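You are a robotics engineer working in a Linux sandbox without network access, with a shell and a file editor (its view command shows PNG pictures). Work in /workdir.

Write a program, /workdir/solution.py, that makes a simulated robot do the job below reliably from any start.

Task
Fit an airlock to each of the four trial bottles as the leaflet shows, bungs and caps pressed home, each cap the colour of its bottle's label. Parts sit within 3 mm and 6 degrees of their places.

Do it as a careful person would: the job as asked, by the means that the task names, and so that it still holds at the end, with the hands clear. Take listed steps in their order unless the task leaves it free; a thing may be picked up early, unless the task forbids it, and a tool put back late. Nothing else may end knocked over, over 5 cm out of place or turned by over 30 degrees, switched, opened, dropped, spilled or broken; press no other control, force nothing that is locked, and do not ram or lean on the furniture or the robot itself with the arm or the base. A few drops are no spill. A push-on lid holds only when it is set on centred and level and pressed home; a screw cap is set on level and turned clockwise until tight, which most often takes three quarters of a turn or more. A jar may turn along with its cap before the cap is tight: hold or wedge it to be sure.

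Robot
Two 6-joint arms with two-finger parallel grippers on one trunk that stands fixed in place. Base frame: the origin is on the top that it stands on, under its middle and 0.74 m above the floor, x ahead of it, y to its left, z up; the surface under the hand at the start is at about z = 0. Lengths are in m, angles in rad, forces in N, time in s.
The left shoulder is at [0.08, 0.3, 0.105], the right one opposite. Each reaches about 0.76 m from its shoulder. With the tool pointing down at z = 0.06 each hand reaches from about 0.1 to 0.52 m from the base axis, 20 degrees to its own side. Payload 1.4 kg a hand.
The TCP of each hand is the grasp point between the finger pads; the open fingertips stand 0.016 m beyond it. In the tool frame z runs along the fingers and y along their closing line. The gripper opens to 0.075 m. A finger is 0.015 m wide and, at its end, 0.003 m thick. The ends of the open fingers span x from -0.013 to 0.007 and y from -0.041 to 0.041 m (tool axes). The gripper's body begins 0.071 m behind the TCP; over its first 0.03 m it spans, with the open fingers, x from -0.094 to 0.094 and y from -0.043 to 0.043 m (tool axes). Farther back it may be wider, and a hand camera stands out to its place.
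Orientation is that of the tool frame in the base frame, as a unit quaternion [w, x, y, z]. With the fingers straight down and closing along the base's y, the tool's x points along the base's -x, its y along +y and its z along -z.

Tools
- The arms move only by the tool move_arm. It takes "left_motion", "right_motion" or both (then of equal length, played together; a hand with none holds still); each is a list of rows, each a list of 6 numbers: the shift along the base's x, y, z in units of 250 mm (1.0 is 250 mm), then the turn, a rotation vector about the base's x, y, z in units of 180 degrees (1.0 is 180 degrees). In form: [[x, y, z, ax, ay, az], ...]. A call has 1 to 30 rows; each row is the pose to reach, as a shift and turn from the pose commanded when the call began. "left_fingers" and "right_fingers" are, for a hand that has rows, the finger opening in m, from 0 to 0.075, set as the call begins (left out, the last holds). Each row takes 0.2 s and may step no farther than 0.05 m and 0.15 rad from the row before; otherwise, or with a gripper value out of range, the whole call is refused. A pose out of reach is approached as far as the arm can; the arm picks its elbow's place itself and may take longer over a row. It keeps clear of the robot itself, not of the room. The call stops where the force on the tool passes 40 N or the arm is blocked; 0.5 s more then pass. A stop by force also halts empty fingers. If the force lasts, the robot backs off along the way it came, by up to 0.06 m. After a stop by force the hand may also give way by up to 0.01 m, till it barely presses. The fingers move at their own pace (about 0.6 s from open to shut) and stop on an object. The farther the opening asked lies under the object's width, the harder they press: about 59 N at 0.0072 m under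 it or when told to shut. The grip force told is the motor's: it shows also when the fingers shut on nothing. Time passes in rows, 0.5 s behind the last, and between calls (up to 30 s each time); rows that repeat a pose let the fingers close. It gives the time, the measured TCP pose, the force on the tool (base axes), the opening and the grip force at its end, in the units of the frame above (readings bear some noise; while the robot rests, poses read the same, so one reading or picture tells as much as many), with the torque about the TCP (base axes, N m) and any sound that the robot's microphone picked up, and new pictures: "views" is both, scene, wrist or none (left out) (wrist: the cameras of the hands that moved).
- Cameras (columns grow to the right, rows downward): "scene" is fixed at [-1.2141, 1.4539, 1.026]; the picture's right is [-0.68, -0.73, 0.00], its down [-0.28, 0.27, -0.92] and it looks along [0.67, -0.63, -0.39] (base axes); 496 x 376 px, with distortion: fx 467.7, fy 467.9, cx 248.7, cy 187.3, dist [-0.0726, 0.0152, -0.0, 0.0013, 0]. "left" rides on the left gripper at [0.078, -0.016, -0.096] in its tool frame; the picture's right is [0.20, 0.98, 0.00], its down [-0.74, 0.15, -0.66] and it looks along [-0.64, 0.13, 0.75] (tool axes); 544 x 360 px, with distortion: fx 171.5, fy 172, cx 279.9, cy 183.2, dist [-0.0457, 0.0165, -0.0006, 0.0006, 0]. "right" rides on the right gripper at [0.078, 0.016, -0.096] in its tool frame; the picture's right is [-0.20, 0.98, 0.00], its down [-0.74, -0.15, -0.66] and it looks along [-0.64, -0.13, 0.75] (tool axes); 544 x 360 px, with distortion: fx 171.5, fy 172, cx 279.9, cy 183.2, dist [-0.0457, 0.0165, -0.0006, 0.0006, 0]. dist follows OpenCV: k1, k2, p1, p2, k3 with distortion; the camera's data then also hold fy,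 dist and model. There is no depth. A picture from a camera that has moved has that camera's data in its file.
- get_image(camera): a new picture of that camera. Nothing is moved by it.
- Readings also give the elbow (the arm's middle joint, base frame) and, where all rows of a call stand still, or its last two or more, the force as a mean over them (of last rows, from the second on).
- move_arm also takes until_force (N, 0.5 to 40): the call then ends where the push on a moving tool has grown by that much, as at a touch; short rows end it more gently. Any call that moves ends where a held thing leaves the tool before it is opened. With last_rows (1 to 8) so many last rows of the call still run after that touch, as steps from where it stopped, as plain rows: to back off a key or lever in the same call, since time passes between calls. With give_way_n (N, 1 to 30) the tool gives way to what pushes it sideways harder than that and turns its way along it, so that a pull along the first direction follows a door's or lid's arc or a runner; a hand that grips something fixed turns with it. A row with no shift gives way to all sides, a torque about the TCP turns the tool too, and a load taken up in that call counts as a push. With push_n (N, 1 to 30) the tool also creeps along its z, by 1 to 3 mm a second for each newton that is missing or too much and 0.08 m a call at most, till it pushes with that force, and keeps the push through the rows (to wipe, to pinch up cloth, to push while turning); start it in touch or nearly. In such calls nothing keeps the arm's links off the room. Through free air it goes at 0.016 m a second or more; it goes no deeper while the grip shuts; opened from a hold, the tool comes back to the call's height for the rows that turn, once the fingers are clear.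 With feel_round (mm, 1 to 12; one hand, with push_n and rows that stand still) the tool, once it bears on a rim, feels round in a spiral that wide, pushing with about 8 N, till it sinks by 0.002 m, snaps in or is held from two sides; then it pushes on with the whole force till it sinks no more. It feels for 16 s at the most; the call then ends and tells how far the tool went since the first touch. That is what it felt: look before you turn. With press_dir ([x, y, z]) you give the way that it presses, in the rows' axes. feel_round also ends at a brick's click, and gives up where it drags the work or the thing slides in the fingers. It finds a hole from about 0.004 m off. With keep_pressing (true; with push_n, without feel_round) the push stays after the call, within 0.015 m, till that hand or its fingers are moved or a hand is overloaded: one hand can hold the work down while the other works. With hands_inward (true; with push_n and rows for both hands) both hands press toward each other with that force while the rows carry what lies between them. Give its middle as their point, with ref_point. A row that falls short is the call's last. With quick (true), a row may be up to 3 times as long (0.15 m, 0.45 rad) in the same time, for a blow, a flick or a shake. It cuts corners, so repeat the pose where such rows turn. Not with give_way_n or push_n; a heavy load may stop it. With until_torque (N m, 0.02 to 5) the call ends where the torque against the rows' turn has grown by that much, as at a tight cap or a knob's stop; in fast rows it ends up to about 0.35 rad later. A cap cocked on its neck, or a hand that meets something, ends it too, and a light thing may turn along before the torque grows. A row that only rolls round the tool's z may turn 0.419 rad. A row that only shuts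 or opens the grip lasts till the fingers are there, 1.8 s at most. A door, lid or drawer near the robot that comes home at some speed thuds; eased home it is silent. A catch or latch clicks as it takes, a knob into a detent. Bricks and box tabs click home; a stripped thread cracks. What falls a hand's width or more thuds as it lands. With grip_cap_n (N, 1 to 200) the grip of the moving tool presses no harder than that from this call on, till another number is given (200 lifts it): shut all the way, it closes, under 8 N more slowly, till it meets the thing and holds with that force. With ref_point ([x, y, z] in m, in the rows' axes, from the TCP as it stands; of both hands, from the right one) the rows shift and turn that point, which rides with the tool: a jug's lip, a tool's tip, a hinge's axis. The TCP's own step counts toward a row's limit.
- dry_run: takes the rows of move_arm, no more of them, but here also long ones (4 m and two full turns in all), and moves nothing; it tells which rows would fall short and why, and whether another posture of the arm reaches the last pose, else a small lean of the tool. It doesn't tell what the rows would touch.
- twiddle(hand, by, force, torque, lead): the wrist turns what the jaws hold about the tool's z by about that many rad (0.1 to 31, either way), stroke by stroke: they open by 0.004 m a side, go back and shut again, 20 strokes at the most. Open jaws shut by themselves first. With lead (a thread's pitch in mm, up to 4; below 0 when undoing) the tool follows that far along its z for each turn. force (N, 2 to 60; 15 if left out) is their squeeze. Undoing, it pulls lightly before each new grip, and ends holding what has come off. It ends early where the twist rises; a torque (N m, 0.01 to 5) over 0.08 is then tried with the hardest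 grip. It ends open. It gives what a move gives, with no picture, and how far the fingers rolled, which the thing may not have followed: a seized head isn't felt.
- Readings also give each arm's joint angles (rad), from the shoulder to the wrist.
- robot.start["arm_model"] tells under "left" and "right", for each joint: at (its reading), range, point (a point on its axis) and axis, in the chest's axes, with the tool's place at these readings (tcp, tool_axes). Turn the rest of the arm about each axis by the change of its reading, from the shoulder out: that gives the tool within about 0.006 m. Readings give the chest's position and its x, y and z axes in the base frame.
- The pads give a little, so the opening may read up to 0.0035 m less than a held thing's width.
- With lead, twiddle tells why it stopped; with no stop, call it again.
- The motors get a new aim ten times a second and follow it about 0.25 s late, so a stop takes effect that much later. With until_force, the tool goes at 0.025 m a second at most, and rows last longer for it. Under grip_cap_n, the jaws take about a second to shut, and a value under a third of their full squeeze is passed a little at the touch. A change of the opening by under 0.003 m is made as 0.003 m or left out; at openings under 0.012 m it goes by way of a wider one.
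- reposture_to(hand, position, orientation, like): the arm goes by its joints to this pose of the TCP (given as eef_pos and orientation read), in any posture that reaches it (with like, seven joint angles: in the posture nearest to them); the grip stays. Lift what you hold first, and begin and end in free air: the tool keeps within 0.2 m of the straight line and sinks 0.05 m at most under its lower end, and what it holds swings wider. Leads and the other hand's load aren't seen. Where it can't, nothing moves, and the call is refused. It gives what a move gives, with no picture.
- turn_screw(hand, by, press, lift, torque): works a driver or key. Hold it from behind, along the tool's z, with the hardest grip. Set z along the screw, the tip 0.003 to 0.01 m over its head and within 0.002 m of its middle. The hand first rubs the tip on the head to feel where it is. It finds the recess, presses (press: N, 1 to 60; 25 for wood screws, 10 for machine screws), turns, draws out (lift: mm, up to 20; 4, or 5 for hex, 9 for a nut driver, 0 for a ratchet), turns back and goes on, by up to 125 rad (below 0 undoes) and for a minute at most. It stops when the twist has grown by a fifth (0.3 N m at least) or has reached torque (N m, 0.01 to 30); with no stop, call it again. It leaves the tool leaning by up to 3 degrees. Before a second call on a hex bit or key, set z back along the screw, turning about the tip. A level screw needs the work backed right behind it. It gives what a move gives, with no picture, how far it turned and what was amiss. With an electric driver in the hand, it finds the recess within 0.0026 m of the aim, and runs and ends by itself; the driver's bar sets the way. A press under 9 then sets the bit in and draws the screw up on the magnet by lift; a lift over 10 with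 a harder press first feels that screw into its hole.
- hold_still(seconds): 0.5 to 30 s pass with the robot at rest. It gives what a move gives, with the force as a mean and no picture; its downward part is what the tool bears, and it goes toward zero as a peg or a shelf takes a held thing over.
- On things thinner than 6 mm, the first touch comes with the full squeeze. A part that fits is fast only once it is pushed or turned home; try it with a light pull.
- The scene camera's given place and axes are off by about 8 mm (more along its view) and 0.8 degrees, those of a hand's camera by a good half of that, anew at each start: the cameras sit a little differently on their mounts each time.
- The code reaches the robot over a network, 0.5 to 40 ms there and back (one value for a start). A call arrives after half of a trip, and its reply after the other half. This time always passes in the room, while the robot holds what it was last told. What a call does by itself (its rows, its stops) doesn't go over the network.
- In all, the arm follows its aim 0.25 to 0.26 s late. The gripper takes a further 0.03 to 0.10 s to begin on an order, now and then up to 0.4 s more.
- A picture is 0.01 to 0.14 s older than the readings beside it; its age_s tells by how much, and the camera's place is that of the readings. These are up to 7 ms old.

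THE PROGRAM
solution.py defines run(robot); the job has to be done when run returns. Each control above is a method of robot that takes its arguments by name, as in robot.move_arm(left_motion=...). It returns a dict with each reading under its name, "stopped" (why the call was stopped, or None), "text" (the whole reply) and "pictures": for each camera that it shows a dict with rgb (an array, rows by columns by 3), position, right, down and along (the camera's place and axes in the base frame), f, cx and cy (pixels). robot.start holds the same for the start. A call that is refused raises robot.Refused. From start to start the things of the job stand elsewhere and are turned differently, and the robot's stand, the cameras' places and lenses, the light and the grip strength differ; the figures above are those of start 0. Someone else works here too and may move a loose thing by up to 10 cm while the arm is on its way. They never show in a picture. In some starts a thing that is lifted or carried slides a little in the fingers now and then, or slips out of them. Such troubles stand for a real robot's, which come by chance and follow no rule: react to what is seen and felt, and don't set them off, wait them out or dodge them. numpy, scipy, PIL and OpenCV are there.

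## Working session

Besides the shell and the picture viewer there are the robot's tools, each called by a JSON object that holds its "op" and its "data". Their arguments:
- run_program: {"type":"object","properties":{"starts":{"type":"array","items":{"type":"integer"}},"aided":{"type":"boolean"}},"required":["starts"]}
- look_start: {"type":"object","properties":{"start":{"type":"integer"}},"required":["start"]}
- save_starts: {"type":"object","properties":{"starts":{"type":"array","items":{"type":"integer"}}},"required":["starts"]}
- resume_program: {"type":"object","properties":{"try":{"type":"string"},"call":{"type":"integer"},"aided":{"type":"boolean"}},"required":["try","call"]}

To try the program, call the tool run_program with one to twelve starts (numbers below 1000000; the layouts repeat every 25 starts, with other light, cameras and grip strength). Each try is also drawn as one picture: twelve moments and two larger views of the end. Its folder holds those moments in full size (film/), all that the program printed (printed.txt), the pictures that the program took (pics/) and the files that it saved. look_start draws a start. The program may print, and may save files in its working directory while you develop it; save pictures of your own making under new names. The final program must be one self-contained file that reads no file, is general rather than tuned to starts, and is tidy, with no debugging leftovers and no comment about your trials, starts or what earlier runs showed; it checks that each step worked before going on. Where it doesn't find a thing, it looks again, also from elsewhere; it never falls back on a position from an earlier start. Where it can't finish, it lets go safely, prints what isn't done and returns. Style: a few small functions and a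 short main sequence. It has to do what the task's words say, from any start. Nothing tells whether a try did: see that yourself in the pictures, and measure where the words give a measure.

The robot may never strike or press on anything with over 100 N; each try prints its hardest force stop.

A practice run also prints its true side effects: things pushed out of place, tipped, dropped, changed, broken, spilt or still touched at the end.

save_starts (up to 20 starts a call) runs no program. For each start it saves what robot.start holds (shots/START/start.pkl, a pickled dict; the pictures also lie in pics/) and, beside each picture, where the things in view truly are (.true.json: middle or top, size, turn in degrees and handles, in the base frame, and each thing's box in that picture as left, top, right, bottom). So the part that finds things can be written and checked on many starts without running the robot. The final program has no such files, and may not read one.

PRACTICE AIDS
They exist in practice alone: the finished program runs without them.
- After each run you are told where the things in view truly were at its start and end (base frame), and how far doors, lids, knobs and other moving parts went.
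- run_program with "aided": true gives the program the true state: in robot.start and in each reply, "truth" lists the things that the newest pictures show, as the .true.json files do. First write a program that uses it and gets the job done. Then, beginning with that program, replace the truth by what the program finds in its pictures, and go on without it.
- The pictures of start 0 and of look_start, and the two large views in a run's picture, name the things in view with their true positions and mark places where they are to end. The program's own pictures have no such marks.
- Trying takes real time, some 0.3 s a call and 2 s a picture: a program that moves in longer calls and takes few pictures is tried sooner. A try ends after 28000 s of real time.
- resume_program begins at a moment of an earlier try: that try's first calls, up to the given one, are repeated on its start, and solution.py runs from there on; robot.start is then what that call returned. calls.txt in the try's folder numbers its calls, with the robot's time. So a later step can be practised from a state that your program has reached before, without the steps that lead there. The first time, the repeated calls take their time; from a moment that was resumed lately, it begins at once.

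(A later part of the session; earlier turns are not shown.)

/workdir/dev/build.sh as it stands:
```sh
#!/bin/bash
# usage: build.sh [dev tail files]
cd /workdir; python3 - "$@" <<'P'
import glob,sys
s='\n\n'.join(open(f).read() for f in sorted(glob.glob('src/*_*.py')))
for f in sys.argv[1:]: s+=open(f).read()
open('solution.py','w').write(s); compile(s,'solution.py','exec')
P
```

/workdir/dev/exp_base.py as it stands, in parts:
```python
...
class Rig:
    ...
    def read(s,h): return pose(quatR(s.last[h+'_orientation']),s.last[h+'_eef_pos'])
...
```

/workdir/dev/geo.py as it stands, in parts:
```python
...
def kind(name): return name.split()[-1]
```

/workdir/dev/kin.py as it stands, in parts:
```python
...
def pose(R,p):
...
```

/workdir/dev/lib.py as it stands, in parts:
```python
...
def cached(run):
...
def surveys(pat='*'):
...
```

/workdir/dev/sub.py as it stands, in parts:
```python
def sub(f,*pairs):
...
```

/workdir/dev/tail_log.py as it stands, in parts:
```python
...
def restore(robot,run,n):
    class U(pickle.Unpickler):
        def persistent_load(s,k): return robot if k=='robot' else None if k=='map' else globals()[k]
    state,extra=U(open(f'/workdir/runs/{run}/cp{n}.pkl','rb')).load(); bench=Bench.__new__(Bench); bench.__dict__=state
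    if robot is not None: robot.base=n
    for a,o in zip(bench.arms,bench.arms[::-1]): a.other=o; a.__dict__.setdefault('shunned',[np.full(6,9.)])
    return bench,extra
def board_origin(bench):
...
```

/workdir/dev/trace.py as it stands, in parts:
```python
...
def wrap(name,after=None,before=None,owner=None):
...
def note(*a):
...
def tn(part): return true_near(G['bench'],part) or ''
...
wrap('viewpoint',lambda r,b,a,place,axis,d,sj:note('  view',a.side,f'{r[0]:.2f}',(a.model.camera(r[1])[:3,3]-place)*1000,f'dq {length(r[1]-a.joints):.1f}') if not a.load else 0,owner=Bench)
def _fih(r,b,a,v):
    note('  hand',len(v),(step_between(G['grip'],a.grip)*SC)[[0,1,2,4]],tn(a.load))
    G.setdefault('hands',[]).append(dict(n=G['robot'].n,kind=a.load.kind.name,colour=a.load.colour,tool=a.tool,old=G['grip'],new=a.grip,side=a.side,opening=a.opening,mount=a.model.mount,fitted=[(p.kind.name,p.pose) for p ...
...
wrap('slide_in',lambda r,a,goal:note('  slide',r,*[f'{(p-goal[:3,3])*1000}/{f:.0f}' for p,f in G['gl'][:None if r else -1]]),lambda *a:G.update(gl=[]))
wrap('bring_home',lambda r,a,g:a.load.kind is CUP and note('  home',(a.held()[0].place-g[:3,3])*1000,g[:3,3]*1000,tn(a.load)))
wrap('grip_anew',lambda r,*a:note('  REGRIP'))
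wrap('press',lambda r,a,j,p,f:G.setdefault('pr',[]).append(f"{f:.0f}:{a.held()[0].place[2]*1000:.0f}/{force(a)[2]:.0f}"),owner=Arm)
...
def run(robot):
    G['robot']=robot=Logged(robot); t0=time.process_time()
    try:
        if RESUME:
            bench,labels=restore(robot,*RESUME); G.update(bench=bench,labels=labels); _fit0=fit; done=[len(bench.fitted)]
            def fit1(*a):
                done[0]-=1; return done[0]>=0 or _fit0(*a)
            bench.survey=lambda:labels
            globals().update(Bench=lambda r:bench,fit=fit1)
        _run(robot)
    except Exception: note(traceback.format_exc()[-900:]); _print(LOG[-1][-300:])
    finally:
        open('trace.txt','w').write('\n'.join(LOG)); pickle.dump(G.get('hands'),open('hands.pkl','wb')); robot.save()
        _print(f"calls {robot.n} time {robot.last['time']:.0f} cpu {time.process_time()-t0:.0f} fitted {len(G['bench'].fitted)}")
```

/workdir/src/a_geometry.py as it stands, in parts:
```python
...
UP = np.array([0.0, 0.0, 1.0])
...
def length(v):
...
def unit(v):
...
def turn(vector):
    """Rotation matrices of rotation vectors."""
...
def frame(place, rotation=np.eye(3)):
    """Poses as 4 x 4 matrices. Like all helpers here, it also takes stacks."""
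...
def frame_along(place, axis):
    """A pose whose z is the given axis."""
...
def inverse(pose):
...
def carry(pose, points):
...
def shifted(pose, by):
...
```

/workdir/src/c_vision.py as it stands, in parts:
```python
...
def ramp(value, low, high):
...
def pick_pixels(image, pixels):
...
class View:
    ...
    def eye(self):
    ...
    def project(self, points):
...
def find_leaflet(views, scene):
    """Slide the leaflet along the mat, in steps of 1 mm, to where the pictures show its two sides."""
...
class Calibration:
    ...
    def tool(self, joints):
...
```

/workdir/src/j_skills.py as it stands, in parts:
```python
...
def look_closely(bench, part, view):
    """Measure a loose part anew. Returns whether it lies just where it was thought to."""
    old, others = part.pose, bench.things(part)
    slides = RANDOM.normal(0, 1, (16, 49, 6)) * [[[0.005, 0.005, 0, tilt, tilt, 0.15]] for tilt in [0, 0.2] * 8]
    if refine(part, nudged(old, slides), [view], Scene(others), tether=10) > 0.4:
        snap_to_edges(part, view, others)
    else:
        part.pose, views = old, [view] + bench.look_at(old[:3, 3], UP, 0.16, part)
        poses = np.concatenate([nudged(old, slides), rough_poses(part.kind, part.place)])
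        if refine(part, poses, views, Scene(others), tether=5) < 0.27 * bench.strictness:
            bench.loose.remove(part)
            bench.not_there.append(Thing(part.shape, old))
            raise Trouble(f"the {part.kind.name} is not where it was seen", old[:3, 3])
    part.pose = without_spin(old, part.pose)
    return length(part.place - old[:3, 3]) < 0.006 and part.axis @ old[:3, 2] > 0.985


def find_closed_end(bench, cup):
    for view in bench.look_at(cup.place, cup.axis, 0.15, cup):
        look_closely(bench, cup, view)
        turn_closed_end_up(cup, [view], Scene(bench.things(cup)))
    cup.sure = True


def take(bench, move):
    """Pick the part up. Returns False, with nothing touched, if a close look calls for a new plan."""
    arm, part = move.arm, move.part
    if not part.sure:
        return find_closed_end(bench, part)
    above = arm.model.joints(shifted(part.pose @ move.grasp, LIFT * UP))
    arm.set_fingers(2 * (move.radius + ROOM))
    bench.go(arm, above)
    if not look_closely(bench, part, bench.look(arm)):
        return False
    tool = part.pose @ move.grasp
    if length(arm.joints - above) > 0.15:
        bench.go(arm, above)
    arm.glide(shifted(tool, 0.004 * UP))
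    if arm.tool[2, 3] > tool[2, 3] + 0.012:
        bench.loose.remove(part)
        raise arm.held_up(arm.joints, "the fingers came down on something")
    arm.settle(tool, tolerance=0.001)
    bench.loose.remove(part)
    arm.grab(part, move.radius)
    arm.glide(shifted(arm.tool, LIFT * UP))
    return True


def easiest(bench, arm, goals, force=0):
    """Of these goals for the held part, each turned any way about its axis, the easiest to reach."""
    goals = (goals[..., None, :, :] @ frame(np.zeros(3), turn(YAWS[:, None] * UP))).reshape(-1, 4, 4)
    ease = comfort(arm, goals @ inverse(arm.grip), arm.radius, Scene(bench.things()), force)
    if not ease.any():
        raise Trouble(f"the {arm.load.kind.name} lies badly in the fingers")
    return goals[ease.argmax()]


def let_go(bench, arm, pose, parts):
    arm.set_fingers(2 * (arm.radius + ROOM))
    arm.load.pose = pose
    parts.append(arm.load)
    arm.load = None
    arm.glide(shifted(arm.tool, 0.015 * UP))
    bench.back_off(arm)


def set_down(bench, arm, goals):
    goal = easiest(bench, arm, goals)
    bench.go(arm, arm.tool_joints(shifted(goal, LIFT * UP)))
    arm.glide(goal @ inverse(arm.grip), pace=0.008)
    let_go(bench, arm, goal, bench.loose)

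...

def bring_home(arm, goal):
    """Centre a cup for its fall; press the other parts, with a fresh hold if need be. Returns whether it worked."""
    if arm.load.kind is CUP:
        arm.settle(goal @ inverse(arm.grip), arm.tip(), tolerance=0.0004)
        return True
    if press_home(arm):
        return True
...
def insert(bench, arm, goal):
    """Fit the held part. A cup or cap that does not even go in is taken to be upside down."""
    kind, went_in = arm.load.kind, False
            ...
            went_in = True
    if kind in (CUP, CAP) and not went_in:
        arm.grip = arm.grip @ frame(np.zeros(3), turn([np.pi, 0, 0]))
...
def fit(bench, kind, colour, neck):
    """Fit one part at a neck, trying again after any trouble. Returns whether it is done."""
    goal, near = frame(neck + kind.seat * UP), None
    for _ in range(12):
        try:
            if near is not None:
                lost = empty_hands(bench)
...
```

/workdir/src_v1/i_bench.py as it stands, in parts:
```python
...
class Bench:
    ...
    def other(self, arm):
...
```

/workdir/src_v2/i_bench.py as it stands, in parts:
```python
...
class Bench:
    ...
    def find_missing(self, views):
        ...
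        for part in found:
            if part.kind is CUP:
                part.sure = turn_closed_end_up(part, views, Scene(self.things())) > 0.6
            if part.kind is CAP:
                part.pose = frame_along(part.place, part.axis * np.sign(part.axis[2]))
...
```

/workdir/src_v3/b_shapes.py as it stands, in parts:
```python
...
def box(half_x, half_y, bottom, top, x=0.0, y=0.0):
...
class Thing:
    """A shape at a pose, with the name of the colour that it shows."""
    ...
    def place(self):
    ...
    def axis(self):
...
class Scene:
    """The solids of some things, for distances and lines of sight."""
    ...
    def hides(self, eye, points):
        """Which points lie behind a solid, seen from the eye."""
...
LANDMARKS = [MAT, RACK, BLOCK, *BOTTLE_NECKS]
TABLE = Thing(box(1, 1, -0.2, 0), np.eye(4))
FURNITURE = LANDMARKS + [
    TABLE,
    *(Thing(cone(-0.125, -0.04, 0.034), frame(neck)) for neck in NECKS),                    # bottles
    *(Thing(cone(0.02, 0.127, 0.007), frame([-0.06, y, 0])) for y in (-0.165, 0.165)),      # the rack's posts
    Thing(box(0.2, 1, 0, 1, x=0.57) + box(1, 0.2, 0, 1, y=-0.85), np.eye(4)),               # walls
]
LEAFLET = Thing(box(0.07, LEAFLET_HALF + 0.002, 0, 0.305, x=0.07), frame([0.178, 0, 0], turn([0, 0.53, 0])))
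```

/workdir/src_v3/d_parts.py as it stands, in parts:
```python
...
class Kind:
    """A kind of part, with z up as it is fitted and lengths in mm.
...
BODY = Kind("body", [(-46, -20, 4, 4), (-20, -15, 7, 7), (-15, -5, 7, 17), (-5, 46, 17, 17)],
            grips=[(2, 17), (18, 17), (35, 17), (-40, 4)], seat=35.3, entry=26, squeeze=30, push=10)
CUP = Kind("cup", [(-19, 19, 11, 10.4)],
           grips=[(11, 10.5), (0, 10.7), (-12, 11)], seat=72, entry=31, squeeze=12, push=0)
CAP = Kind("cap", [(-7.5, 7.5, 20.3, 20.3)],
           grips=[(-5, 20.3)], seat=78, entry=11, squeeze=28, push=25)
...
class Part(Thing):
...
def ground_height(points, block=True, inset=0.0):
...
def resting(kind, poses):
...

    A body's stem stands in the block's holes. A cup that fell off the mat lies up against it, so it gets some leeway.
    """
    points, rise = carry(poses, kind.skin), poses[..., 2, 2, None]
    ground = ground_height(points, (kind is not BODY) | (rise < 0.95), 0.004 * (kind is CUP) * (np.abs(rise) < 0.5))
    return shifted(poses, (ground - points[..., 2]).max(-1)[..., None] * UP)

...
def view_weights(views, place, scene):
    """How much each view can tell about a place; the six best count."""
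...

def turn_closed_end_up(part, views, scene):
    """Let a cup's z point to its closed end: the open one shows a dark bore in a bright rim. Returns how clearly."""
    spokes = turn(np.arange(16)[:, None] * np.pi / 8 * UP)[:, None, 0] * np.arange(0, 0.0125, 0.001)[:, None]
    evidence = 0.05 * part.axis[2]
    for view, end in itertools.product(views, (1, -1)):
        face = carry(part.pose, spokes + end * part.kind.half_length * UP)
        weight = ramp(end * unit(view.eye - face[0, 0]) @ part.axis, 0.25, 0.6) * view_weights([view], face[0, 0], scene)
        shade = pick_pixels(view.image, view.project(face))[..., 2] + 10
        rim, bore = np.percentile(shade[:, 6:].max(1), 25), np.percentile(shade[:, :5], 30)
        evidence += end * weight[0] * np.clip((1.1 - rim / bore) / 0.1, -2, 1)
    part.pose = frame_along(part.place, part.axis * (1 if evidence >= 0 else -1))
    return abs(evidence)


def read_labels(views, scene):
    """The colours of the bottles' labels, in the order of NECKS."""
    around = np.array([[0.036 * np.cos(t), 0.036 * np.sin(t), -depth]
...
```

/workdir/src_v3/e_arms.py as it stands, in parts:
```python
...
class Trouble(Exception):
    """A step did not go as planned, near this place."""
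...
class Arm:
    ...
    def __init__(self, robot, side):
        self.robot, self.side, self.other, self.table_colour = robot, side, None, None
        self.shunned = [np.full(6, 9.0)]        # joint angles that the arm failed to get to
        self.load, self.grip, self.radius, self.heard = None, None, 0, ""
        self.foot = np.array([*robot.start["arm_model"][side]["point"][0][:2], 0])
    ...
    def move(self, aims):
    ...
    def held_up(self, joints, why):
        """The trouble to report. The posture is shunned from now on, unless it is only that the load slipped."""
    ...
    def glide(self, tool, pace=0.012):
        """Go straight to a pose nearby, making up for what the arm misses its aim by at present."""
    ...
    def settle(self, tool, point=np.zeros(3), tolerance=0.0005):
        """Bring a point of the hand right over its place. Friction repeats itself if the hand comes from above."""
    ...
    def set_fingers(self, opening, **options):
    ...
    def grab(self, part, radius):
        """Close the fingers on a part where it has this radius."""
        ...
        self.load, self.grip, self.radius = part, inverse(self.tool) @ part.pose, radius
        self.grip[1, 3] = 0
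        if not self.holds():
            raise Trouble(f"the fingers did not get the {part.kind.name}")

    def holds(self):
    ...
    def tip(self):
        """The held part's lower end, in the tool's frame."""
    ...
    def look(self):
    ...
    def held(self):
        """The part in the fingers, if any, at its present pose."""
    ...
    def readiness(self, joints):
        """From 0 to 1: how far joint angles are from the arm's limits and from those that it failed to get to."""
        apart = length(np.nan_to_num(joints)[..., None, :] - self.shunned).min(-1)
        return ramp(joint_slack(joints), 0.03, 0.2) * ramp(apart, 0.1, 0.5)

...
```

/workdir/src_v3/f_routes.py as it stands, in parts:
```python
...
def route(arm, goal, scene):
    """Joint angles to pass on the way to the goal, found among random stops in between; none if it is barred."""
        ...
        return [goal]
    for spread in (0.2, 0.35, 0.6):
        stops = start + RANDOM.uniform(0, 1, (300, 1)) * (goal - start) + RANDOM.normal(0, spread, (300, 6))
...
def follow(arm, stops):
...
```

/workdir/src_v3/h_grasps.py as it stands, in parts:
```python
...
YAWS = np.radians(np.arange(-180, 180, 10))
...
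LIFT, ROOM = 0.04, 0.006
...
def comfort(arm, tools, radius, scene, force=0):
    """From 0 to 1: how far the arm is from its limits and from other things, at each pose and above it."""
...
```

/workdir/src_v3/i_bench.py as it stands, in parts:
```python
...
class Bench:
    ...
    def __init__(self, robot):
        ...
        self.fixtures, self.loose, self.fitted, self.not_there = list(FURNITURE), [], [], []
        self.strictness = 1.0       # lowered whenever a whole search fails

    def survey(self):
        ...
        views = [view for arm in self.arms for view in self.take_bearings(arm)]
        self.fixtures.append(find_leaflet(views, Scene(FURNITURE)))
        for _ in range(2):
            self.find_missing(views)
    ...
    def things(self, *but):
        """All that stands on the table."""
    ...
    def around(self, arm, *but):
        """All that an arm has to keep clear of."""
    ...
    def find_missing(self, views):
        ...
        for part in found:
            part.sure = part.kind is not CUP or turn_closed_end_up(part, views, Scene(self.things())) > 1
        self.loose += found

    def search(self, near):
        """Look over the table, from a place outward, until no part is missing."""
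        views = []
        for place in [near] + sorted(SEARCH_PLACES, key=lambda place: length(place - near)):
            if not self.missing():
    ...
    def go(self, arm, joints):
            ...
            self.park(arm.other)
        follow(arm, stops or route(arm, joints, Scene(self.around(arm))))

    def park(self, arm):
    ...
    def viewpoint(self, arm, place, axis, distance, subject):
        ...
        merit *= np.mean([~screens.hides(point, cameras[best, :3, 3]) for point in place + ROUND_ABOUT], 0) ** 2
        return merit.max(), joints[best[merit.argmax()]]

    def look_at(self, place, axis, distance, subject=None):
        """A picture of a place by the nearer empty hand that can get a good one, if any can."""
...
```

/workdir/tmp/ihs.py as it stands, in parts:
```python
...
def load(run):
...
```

```bash
cd /workdir && PYTHONPATH=dev python3 - <<'E'
from sub import sub
sub('d_parts.py','''CUP = Kind("cup", [(-19, 19, 11, 10.4)],
           grips=[(11, 10.5), (0, 10.7), (-12, 11)], seat=72,''','''CUP = Kind("cup", [(-19, 19, 11, 11)],
           grips=[(12, 11), (0, 11), (-12, 11)], seat=71,''')
s=open('src/d_parts.py').read()
a=s.index('def turn_closed_end_up'); b=s.index('def read_labels')
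s=s[:a]+'''def turn_closed_end_up(part, views, scene):
    """Let a cup's z point to its closed end: the open one darkens toward the eye. Returns how clear that is."""
    disc = np.array([[x, y, 0] for x in range(-5, 6) for y in range(-5, 6) if x * x + y * y < 27]) / 1000
    evidence = 0.05 * part.axis[2]
    for view, end in itertools.product(views, (1, -1)):
        middle, spots = part.place + end * part.kind.half_length * part.axis, disc @ part.pose[:3, :3].T
        shade = pick_pixels(view.image, view.project(middle + spots))[0].mean(1) + 10
        near = spots @ (view.eye - middle) >= 0
        weight = ramp(end * unit(view.eye - middle) @ part.axis, 0.25, 0.6) * view_weights([view], middle, scene)[0]
        darkening = np.percentile(shade[~near], 90) / np.percentile(shade[near], 10)
        evidence += end * weight * np.clip((1.16 - darkening) / 0.1, -1.5, 1)
    part.pose = frame_along(part.place, part.axis * (1 if evidence >= 0 else -1))
    return abs(evidence)


'''+s[b:]
open('src/d_parts.py','w').write(s)
sub('d_parts.py','''    A body's stem stands in the block's holes. A cup that fell off the mat lies up against it, so it gets some leeway.
    """
    points, rise = carry(poses, kind.skin), poses[..., 2, 2, None]
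    ground = ground_height(points, (kind is not BODY) | (rise < 0.95), 0.004 * (kind is CUP) * (np.abs(rise) < 0.5))
''','''    A body's stem stands in the block's holes. At the mat's edge there is leeway: a cup that fell off it lies
    up against it, and a level cap may jut out over it by half.
    """
    points, rise = carry(poses, kind.skin), poses[..., 2, 2, None]
    inset = 0.004 * (kind is CUP) * (np.abs(rise) < 0.5) - 0.006 * (kind is CAP) * (rise > 0.99)
    ground = ground_height(points, (kind is not BODY) | (rise < 0.95), inset)
''')
sub('i_bench.py','''            part.sure = part.kind is not CUP or turn_closed_end_up(part, views, Scene(self.things())) > 1
''','''            clear = part.kind is CUP and turn_closed_end_up(part, views, Scene(self.things())) > 1
            part.sure = part.kind is not CUP or clear and part.axis[2] > 0.9
''',
'''        self.fixtures.append(find_leaflet(views, Scene(FURNITURE)))
''','''        self.backdrops.append(find_leaflet(views, Scene(FURNITURE)))
        self.fixtures.append(self.backdrops[-1])
''',
'''        self.strictness = 1.0 ''','''        self.backdrops = [WALLS]    # what pale parts are hard to make out against
        self.strictness = 1.0 ''',
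'''        return merit.max(), joints''','''        merit *= 1 - 0.6 * Scene(self.backdrops).hides(place, place - sight[best] * place[2] / sight[best, 2:])
        return merit.max(), joints''',
'''        follow(arm, stops or route(arm, joints, Scene(self.around(arm))))
''','''            stops = route(arm, joints, Scene(self.around(arm)))
        if not stops:
            raise arm.held_up(joints, "there is no free way")
        follow(arm, stops)
''')
sub('b_shapes.py','''FURNITURE = LANDMARKS + [
    TABLE,
''','''WALLS = Thing(box(0.2, 1, 0, 1, x=0.57) + box(1, 0.2, 0, 1, y=-0.85), np.eye(4))
FURNITURE = LANDMARKS + [
    TABLE,
    WALLS,
''','''    Thing(box(0.2, 1, 0, 1, x=0.57) + box(1, 0.2, 0, 1, y=-0.85), np.eye(4)),               # walls
''','')
sub('f_routes.py','(0.2, 0.35, 0.6)','(0.2, 0.35, 0.6, 0.25, 0.45, 0.8)')
sub('e_arms.py','''        self.shunned = [np.full(6, 9.0)]        # joint angles that the arm failed to get to
''','''        self.shunned = []       # joint angles that the arm has lately failed to get to
''','''        apart = length(np.nan_to_num(joints)[..., None, :] - self.shunned).min(-1)
''','''        apart = length(np.nan_to_num(joints)[..., None, :] - np.reshape(self.shunned, (-1, 6))).min(-1, initial=1)
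''')
sub('j_skills.py','''def find_closed_end(bench, cup):
    for view in bench.look_at(cup.place, cup.axis, 0.15, cup):
        look_closely(bench, cup, view)
        turn_closed_end_up(cup, [view], Scene(bench.things(cup)))
    cup.sure = True
''','''def find_closed_end(bench, cup):
    views, cup.sure = [], True
    for _ in range(3):
        for view in bench.look_at(cup.place, cup.axis, 0.15, cup):
            look_closely(bench, cup, view)
            views.append(view)
        if turn_closed_end_up(cup, views, Scene(bench.things(cup))) > 0.6:
            return
''',
'''def easiest(bench, arm, goals, force=0):
    """Of these goals for the held part, each turned any way about its axis, the easiest to reach."""
    goals = (goals[..., None, :, :] @ frame(np.zeros(3), turn(YAWS[:, None] * UP))).reshape(-1, 4, 4)
    ease = comfort(arm, goals @ inverse(arm.grip), arm.radius, Scene(bench.things()), force)
    if not ease.any():
        raise Trouble(f"the {arm.load.kind.name} lies badly in the fingers")
    return goals[ease.argmax()]
''','''def easiest(bench, arm, goals, force=0, rises=(0,)):
    """Of these goals for the held part, turned any way about its axis and raised if need be, the easiest to reach."""
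    goals = (goals[..., None, :, :] @ frame(np.zeros(3), turn(YAWS[:, None] * UP))).reshape(-1, 4, 4)
    for raised in (shifted(goals, rise * UP) for rise in rises):
        ease = comfort(arm, raised @ inverse(arm.grip), arm.radius, Scene(bench.things()), force)
        if ease.any():
            return raised[ease.argmax()]
    raise Trouble(f"the {arm.load.kind.name} lies badly in the fingers")
''',
'''    goal = easiest(bench, arm, goals)
''','''    goal = easiest(bench, arm, goals, rises=(0, 0.004, 0.01, 0.025))
''',
'''def bring_home(arm, goal):
    """Centre a cup for its fall; press the other parts, with a fresh hold if need be. Returns whether it worked."""
    if arm.load.kind is CUP:
        arm.settle(goal @ inverse(arm.grip), arm.tip(), tolerance=0.0004)
        return True
''','''def drop_in(arm, goal):
    """Centre a cup and let it fall. Returns whether it has gone down, so that the fingers now close on nothing."""
    arm.settle(goal @ inverse(arm.grip), arm.tip(), tolerance=0.0004)
    cup, arm.load = arm.held()[0], None
    arm.set_fingers(2 * arm.radius + ROOM)
    arm.grab(cup, arm.radius)
    return not arm.holds()


def bring_home(arm, goal):
    """Drop a cup in; press the other parts, with a fresh hold if need be. Returns whether it worked."""
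    if arm.load.kind is CUP:
        return drop_in(arm, goal)
''',
'''    arm.grab(part, move.radius)
    arm.glide(''','''    arm.grab(part, move.radius)
    if not arm.holds():
        raise Trouble(f"the fingers did not get the {part.kind.name}")
    arm.glide(''',
'''    if kind in (CUP, CAP) and not went_in:''','''    if kind is CUP or kind is CAP and not went_in:''',
'''A cup or cap that does not even go in is taken to be upside down.''','''A cup that does not go down, or a cap that does not even go in, must be upside down.''',
'''    goal, near = frame(neck + kind.seat * UP), None
    for _ in range(12):''','''    goal, near = frame(neck + kind.seat * UP), None
    for arm in bench.arms:
        arm.shunned.clear()
    for _ in range(16):''')
sub('e_arms.py','''        self.grip[1, 3] = 0
        if not self.holds():
            raise Trouble(f"the fingers did not get the {part.kind.name}")
''','''        self.grip[1, 3] = 0
''')
E
grep -n "grab(" src/*.py
```

```text
src/e_arms.py:141:    def grab(self, part, radius):
src/j_skills.py:65:    arm.grab(part, move.radius)
src/j_skills.py:197:    arm.grab(part, arm.radius)
src/j_skills.py:205:    arm.grab(cup, arm.radius)
```

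```bash
cd /workdir && PYTHONPATH=dev python3 - <<'E'
from sub import sub
sub('i_bench.py','''            clear = part.kind is CUP and turn_closed_end_up(part, views, Scene(self.things())) > 1
            part.sure = part.kind is not CUP or clear and part.axis[2] > 0.9
''','''            if part.kind is CUP:
                part.sure = turn_closed_end_up(part, views, Scene(self.things())) > 1 and part.axis[2] > 0.9
''')
sub('j_skills.py','''    views, cup.sure = [], True
''','''    views = []
''','''> 0.6:
            return
''','''> 0.6:
            break
    cup.sure = True
''','''        part.pose, views = old, [view] + bench.look_at(old[:3, 3], UP, 0.16, part)
''','''        part.pose, part.sure = old, part.kind is not CUP
        views = [view] + bench.look_at(part.place, UP, 0.16, part)
''','''    arm.set_fingers(2 * arm.radius + ROOM)
    arm.grab(cup''','''    arm.set_fingers(2 * (arm.radius + ROOM))
    arm.grab(cup''')
E
sed -i "s/    if robot is not None: robot.base=n/    if robot is not None: robot.base=n\n    bench.__dict__.setdefault('backdrops',[WALLS]+[f for f in bench.fixtures if len(f.shape.solids)==1 and abs(f.pose[0,2])>.3])/" dev/tail_log.py
cat > tmp/bore5.py <<'E'
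import sys; sys.path.insert(0,'dev')
from lib import *
U=[]
for run in surveys():
    views,P,M,start=cached(run)
    for k,c,p in pickle.load(open('cache/det'+run[-3:]+'.pkl','rb')):
        if k=='cup':
            part=Part(CUP,p,'cup'); e=turn_closed_end_up(part,views,Scene(FURNITURE))
            if abs(p[2,2])>.7: U.append(e*part.axis[2])
            else: print(run[-3:],(part.place*1000).round(),part.axis,round(e,2))
print(np.sort(U)[:12],len(U))
E
python3 tmp/bore5.py; python3 tmp/hov.py 028,022 'cap cup' | cut -c1-400
```

```text
101 [ -50. -395.   11.] [ 0.02  1.   -0.05] 0.14
101 [ 187. -284.   11.] [ 1.   -0.09  0.02] 1.6
103 [  62. -404.   11.] [-0.09 -1.    0.02] 0.14
102 [ 152. -400.   11.] [-0.   -1.    0.02] 0.0
104 [ 182. -261.   11.] [ 1.   -0.09  0.02] 1.32
109 [-190. -115.   11.] [-1.   -0.04 -0.02] 0.11
111 [ -71. -402.   11.] [-0.12 -0.99 -0.02] 0.36
111 [-129. -407.   11.] [-0.1  -0.99  0.02] 0.14
114 [  44. -398.   11.] [-0.01  1.   -0.02] 0.16
114 [-179. -212.   11.] [-1.   -0.03 -0.02] 0.73
115 [-184. -117.   11.] [-1.   -0.02  0.02] 0.29
118 [ -28. -403.   11.] [-0.05  1.   -0.02] 0.26
120 [ 197. -364.   11.] [1.   0.06 0.02] 1.85
121 [  47. -406.   11.] [-0.02  1.   -0.02] 0.19
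121 [ 192. -385.   11.] [ 0.97 -0.23  0.02] 0.15
122 [-179. -111.   11.] [-1.   -0.07 -0.02] 0.22
[0.93 1.1  1.12 1.22 1.36 1.38 1.48 1.58 1.66 1.83 1.91 1.95] 84

  cup standing 79 score min/med 0.35 0.69 err med 1.7 rms 2.2 106/376:s0.71,e3,t0 117/333:s0.35,e4,t0 117/362:s0.51,e3,t0 122/304:s0.69,e4,t3 122/336:s0.48,e4,t0 122/342:s0.62,e7,t0 GONE
  cup lying 23 score min/med 0.46 0.73 err med 2.6 rms 2.9 114/411:s0.51,e4,t3 122/402:s0.67,e4,t1 118/378:s0.68,e4,t1 121/334:s0.80,e4,t1 121/506:s0.73,e4,t1 122/405:s0.79,e4,t1 GONE
  cap standing 91 score min/med 0.50 0.84 err med 1.9 rms 2.3 105/486:s0.82,e4,t0 117/561:s0.50,e4,t0 122/430:s0.69,e4,t1 124/415:s0.81,e4,t0 124/467:s0.84,e4,t0 124/495:s0.84,e4,t0 101/624:s0.82,e4,t0 117/503:s0.51,e4,t0 117/503:s0.51,e4,t0 120/425:s0.74,e4,t1 120/480:s0.83,e3,t0 121/588:s0.84,e3,t0 122/430:s0.69,e4,t1 GONE 118/493:s-0.00,d94,e94
```

```bash
cd /workdir && python3 - <<'E'
s=open('dev/trace.py').read()
a=s.index("wrap('bring_home'"); b=s.index("wrap('grip_anew'")
s=s[:a]+'''def _home(r,a,tool,point=None,tolerance=0):
    if tolerance==.0004:
        g=tool@a.grip; note('  home',(a.held()[0].place-g[:3,3])*1000,g[:3,3]*1000,tn(a.load))
        if INSIDE:
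            v=[a.other.look(),a.look()][::-1]; b=G['bench']
            G.setdefault('inside',[]).append(dict(n=G['robot'].n,kind='cup',colour='cup',tool=a.tool,old=a.grip,new=a.grip,goal=g,side=a.side,opening=a.opening,mount=a.model.mount,fitted=[(p.kind.name,p.pose) for p in b.fitted],cams=[a.side,a.other.side],views=[(x.pose,x.joints,x.table_colour) for x in v],truth=G['robot'].truth,origin=board_origin(b)))
wrap('settle',_home,owner=Arm)
wrap('drop_in',lambda r,a,g:note('  drop',r,tn(a.load)))
INSIDE=True
'''+s[b:]
s=s.replace("pickle.dump(G.get('hands'),open('hands.pkl','wb'));","pickle.dump(G.get('hands'),open('hands.pkl','wb')); pickle.dump(G.get('inside'),open('inside.pkl','wb'));")
s=s.replace("def _fih(r,b,a,v):\n    note('  hand',len(v),","wrap('fit_grip',lambda r,*a:G.setdefault('fs',[]).append(r[0]))\ndef _fih(r,b,a,v):\n    note('  hand',len(v),'%.2f/%.2f'%tuple(G['fs'][-2:]),")
open('dev/trace.py','w').write(s)
E
dev/build.sh dev/tail_log.py dev/trace.py && cat dev/sum.py
```

```text
import sys,re; sys.path.insert(0,'dev')
from lib import *
exec(open('dev/tail_log.py').read())
from collections import Counter
for run in sorted(r for p in sys.argv[1].split(',') for r in glob.glob(f'runs/{p}*')):
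    name=os.path.basename(run); T=open(run+'/trace.txt').read().splitlines(); tr=Counter(); first={}
    for l in T:
        if 'TROUBLE' in l: k=l.split('TROUBLE ')[1][:60]; tr[k]+=1; first.setdefault(k,l.split()[0])
    s=f"{name[4:]} {T[-1].split()[0][:8]} fit {sum('FIT' in l and 'True' in l for l in T)} slidefail {sum('slide False' in l for l in T)} regrip {sum('REGRIP' in l for l in T)} detour {sum('DETOUR' in l for l in T)} replan {sum('close False' in l for l in T)} looks {sum('missing' in l for l in T)} alone {sum('hand 1' in l for l in T)}"
    log=pickle.load(open(run+'/log.pkl','rb')); cps=sorted(int(f.split('cp')[-1][:-4]) for f in glob.glob(run+'/cp*')); cups={}; rack=[]
    if cps:
        B,_=restore(None,name,cps[0]); o=board_origin(B)
        for n,kw,r in log:
            for t in r.get('truth',[]):
                p=np.array(t['centre'])-o; k=np.argmin(length(NECKS[:,:2]-p[:2]))
                if t['name'].endswith('cup') and .19<p[2]<.231 and length(p[:2]-NECKS[k,:2])<.012: cups[k]=((p-NECKS[k])[:2]*1000).round().astype(int).tolist()
                if 'stand' in t['name']: rack=((p[:2]-[-.06,0])*1000).round().astype(int).tolist()+[t['yaw']]
    print(s,'cups',*[str(cups.get(k,'-')).replace(' ','') for k in range(4)],'rack',*rack)
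    for k,v in tr.items(): print('     ',first[k],f'{v}x',k)
    if any('Traceback' in l or 'Error' in l for l in T): print('      ',*T[-4:],sep='\n       ')
```

```bash
cd /workdir && ls && wc -l src/*.py solution.py && cat dev/build.sh
```

```text
cache
dev
pics
runs
shots
solution.py
src
src_v1
src_v2
src_v3
start0
surveys
tmp
   129 src/a_geometry.py
   125 src/b_shapes.py
   220 src/c_vision.py
   231 src/d_parts.py
   210 src/e_arms.py
    46 src/f_routes.py
    27 src/g_survey.py
   108 src/h_grasps.py
   135 src/i_bench.py
   274 src/j_skills.py
    22 src/k_main.py
  1666 solution.py
  3193 total
#!/bin/bash
# usage: build.sh [dev tail files]
cd /workdir; python3 - "$@" <<'P'
import glob,sys
s='\n\n'.join(open(f).read() for f in sorted(glob.glob('src/*_*.py')))
for f in sys.argv[1:]: s+=open(f).read()
open('solution.py','w').write(s); compile(s,'solution.py','exec')
P
```

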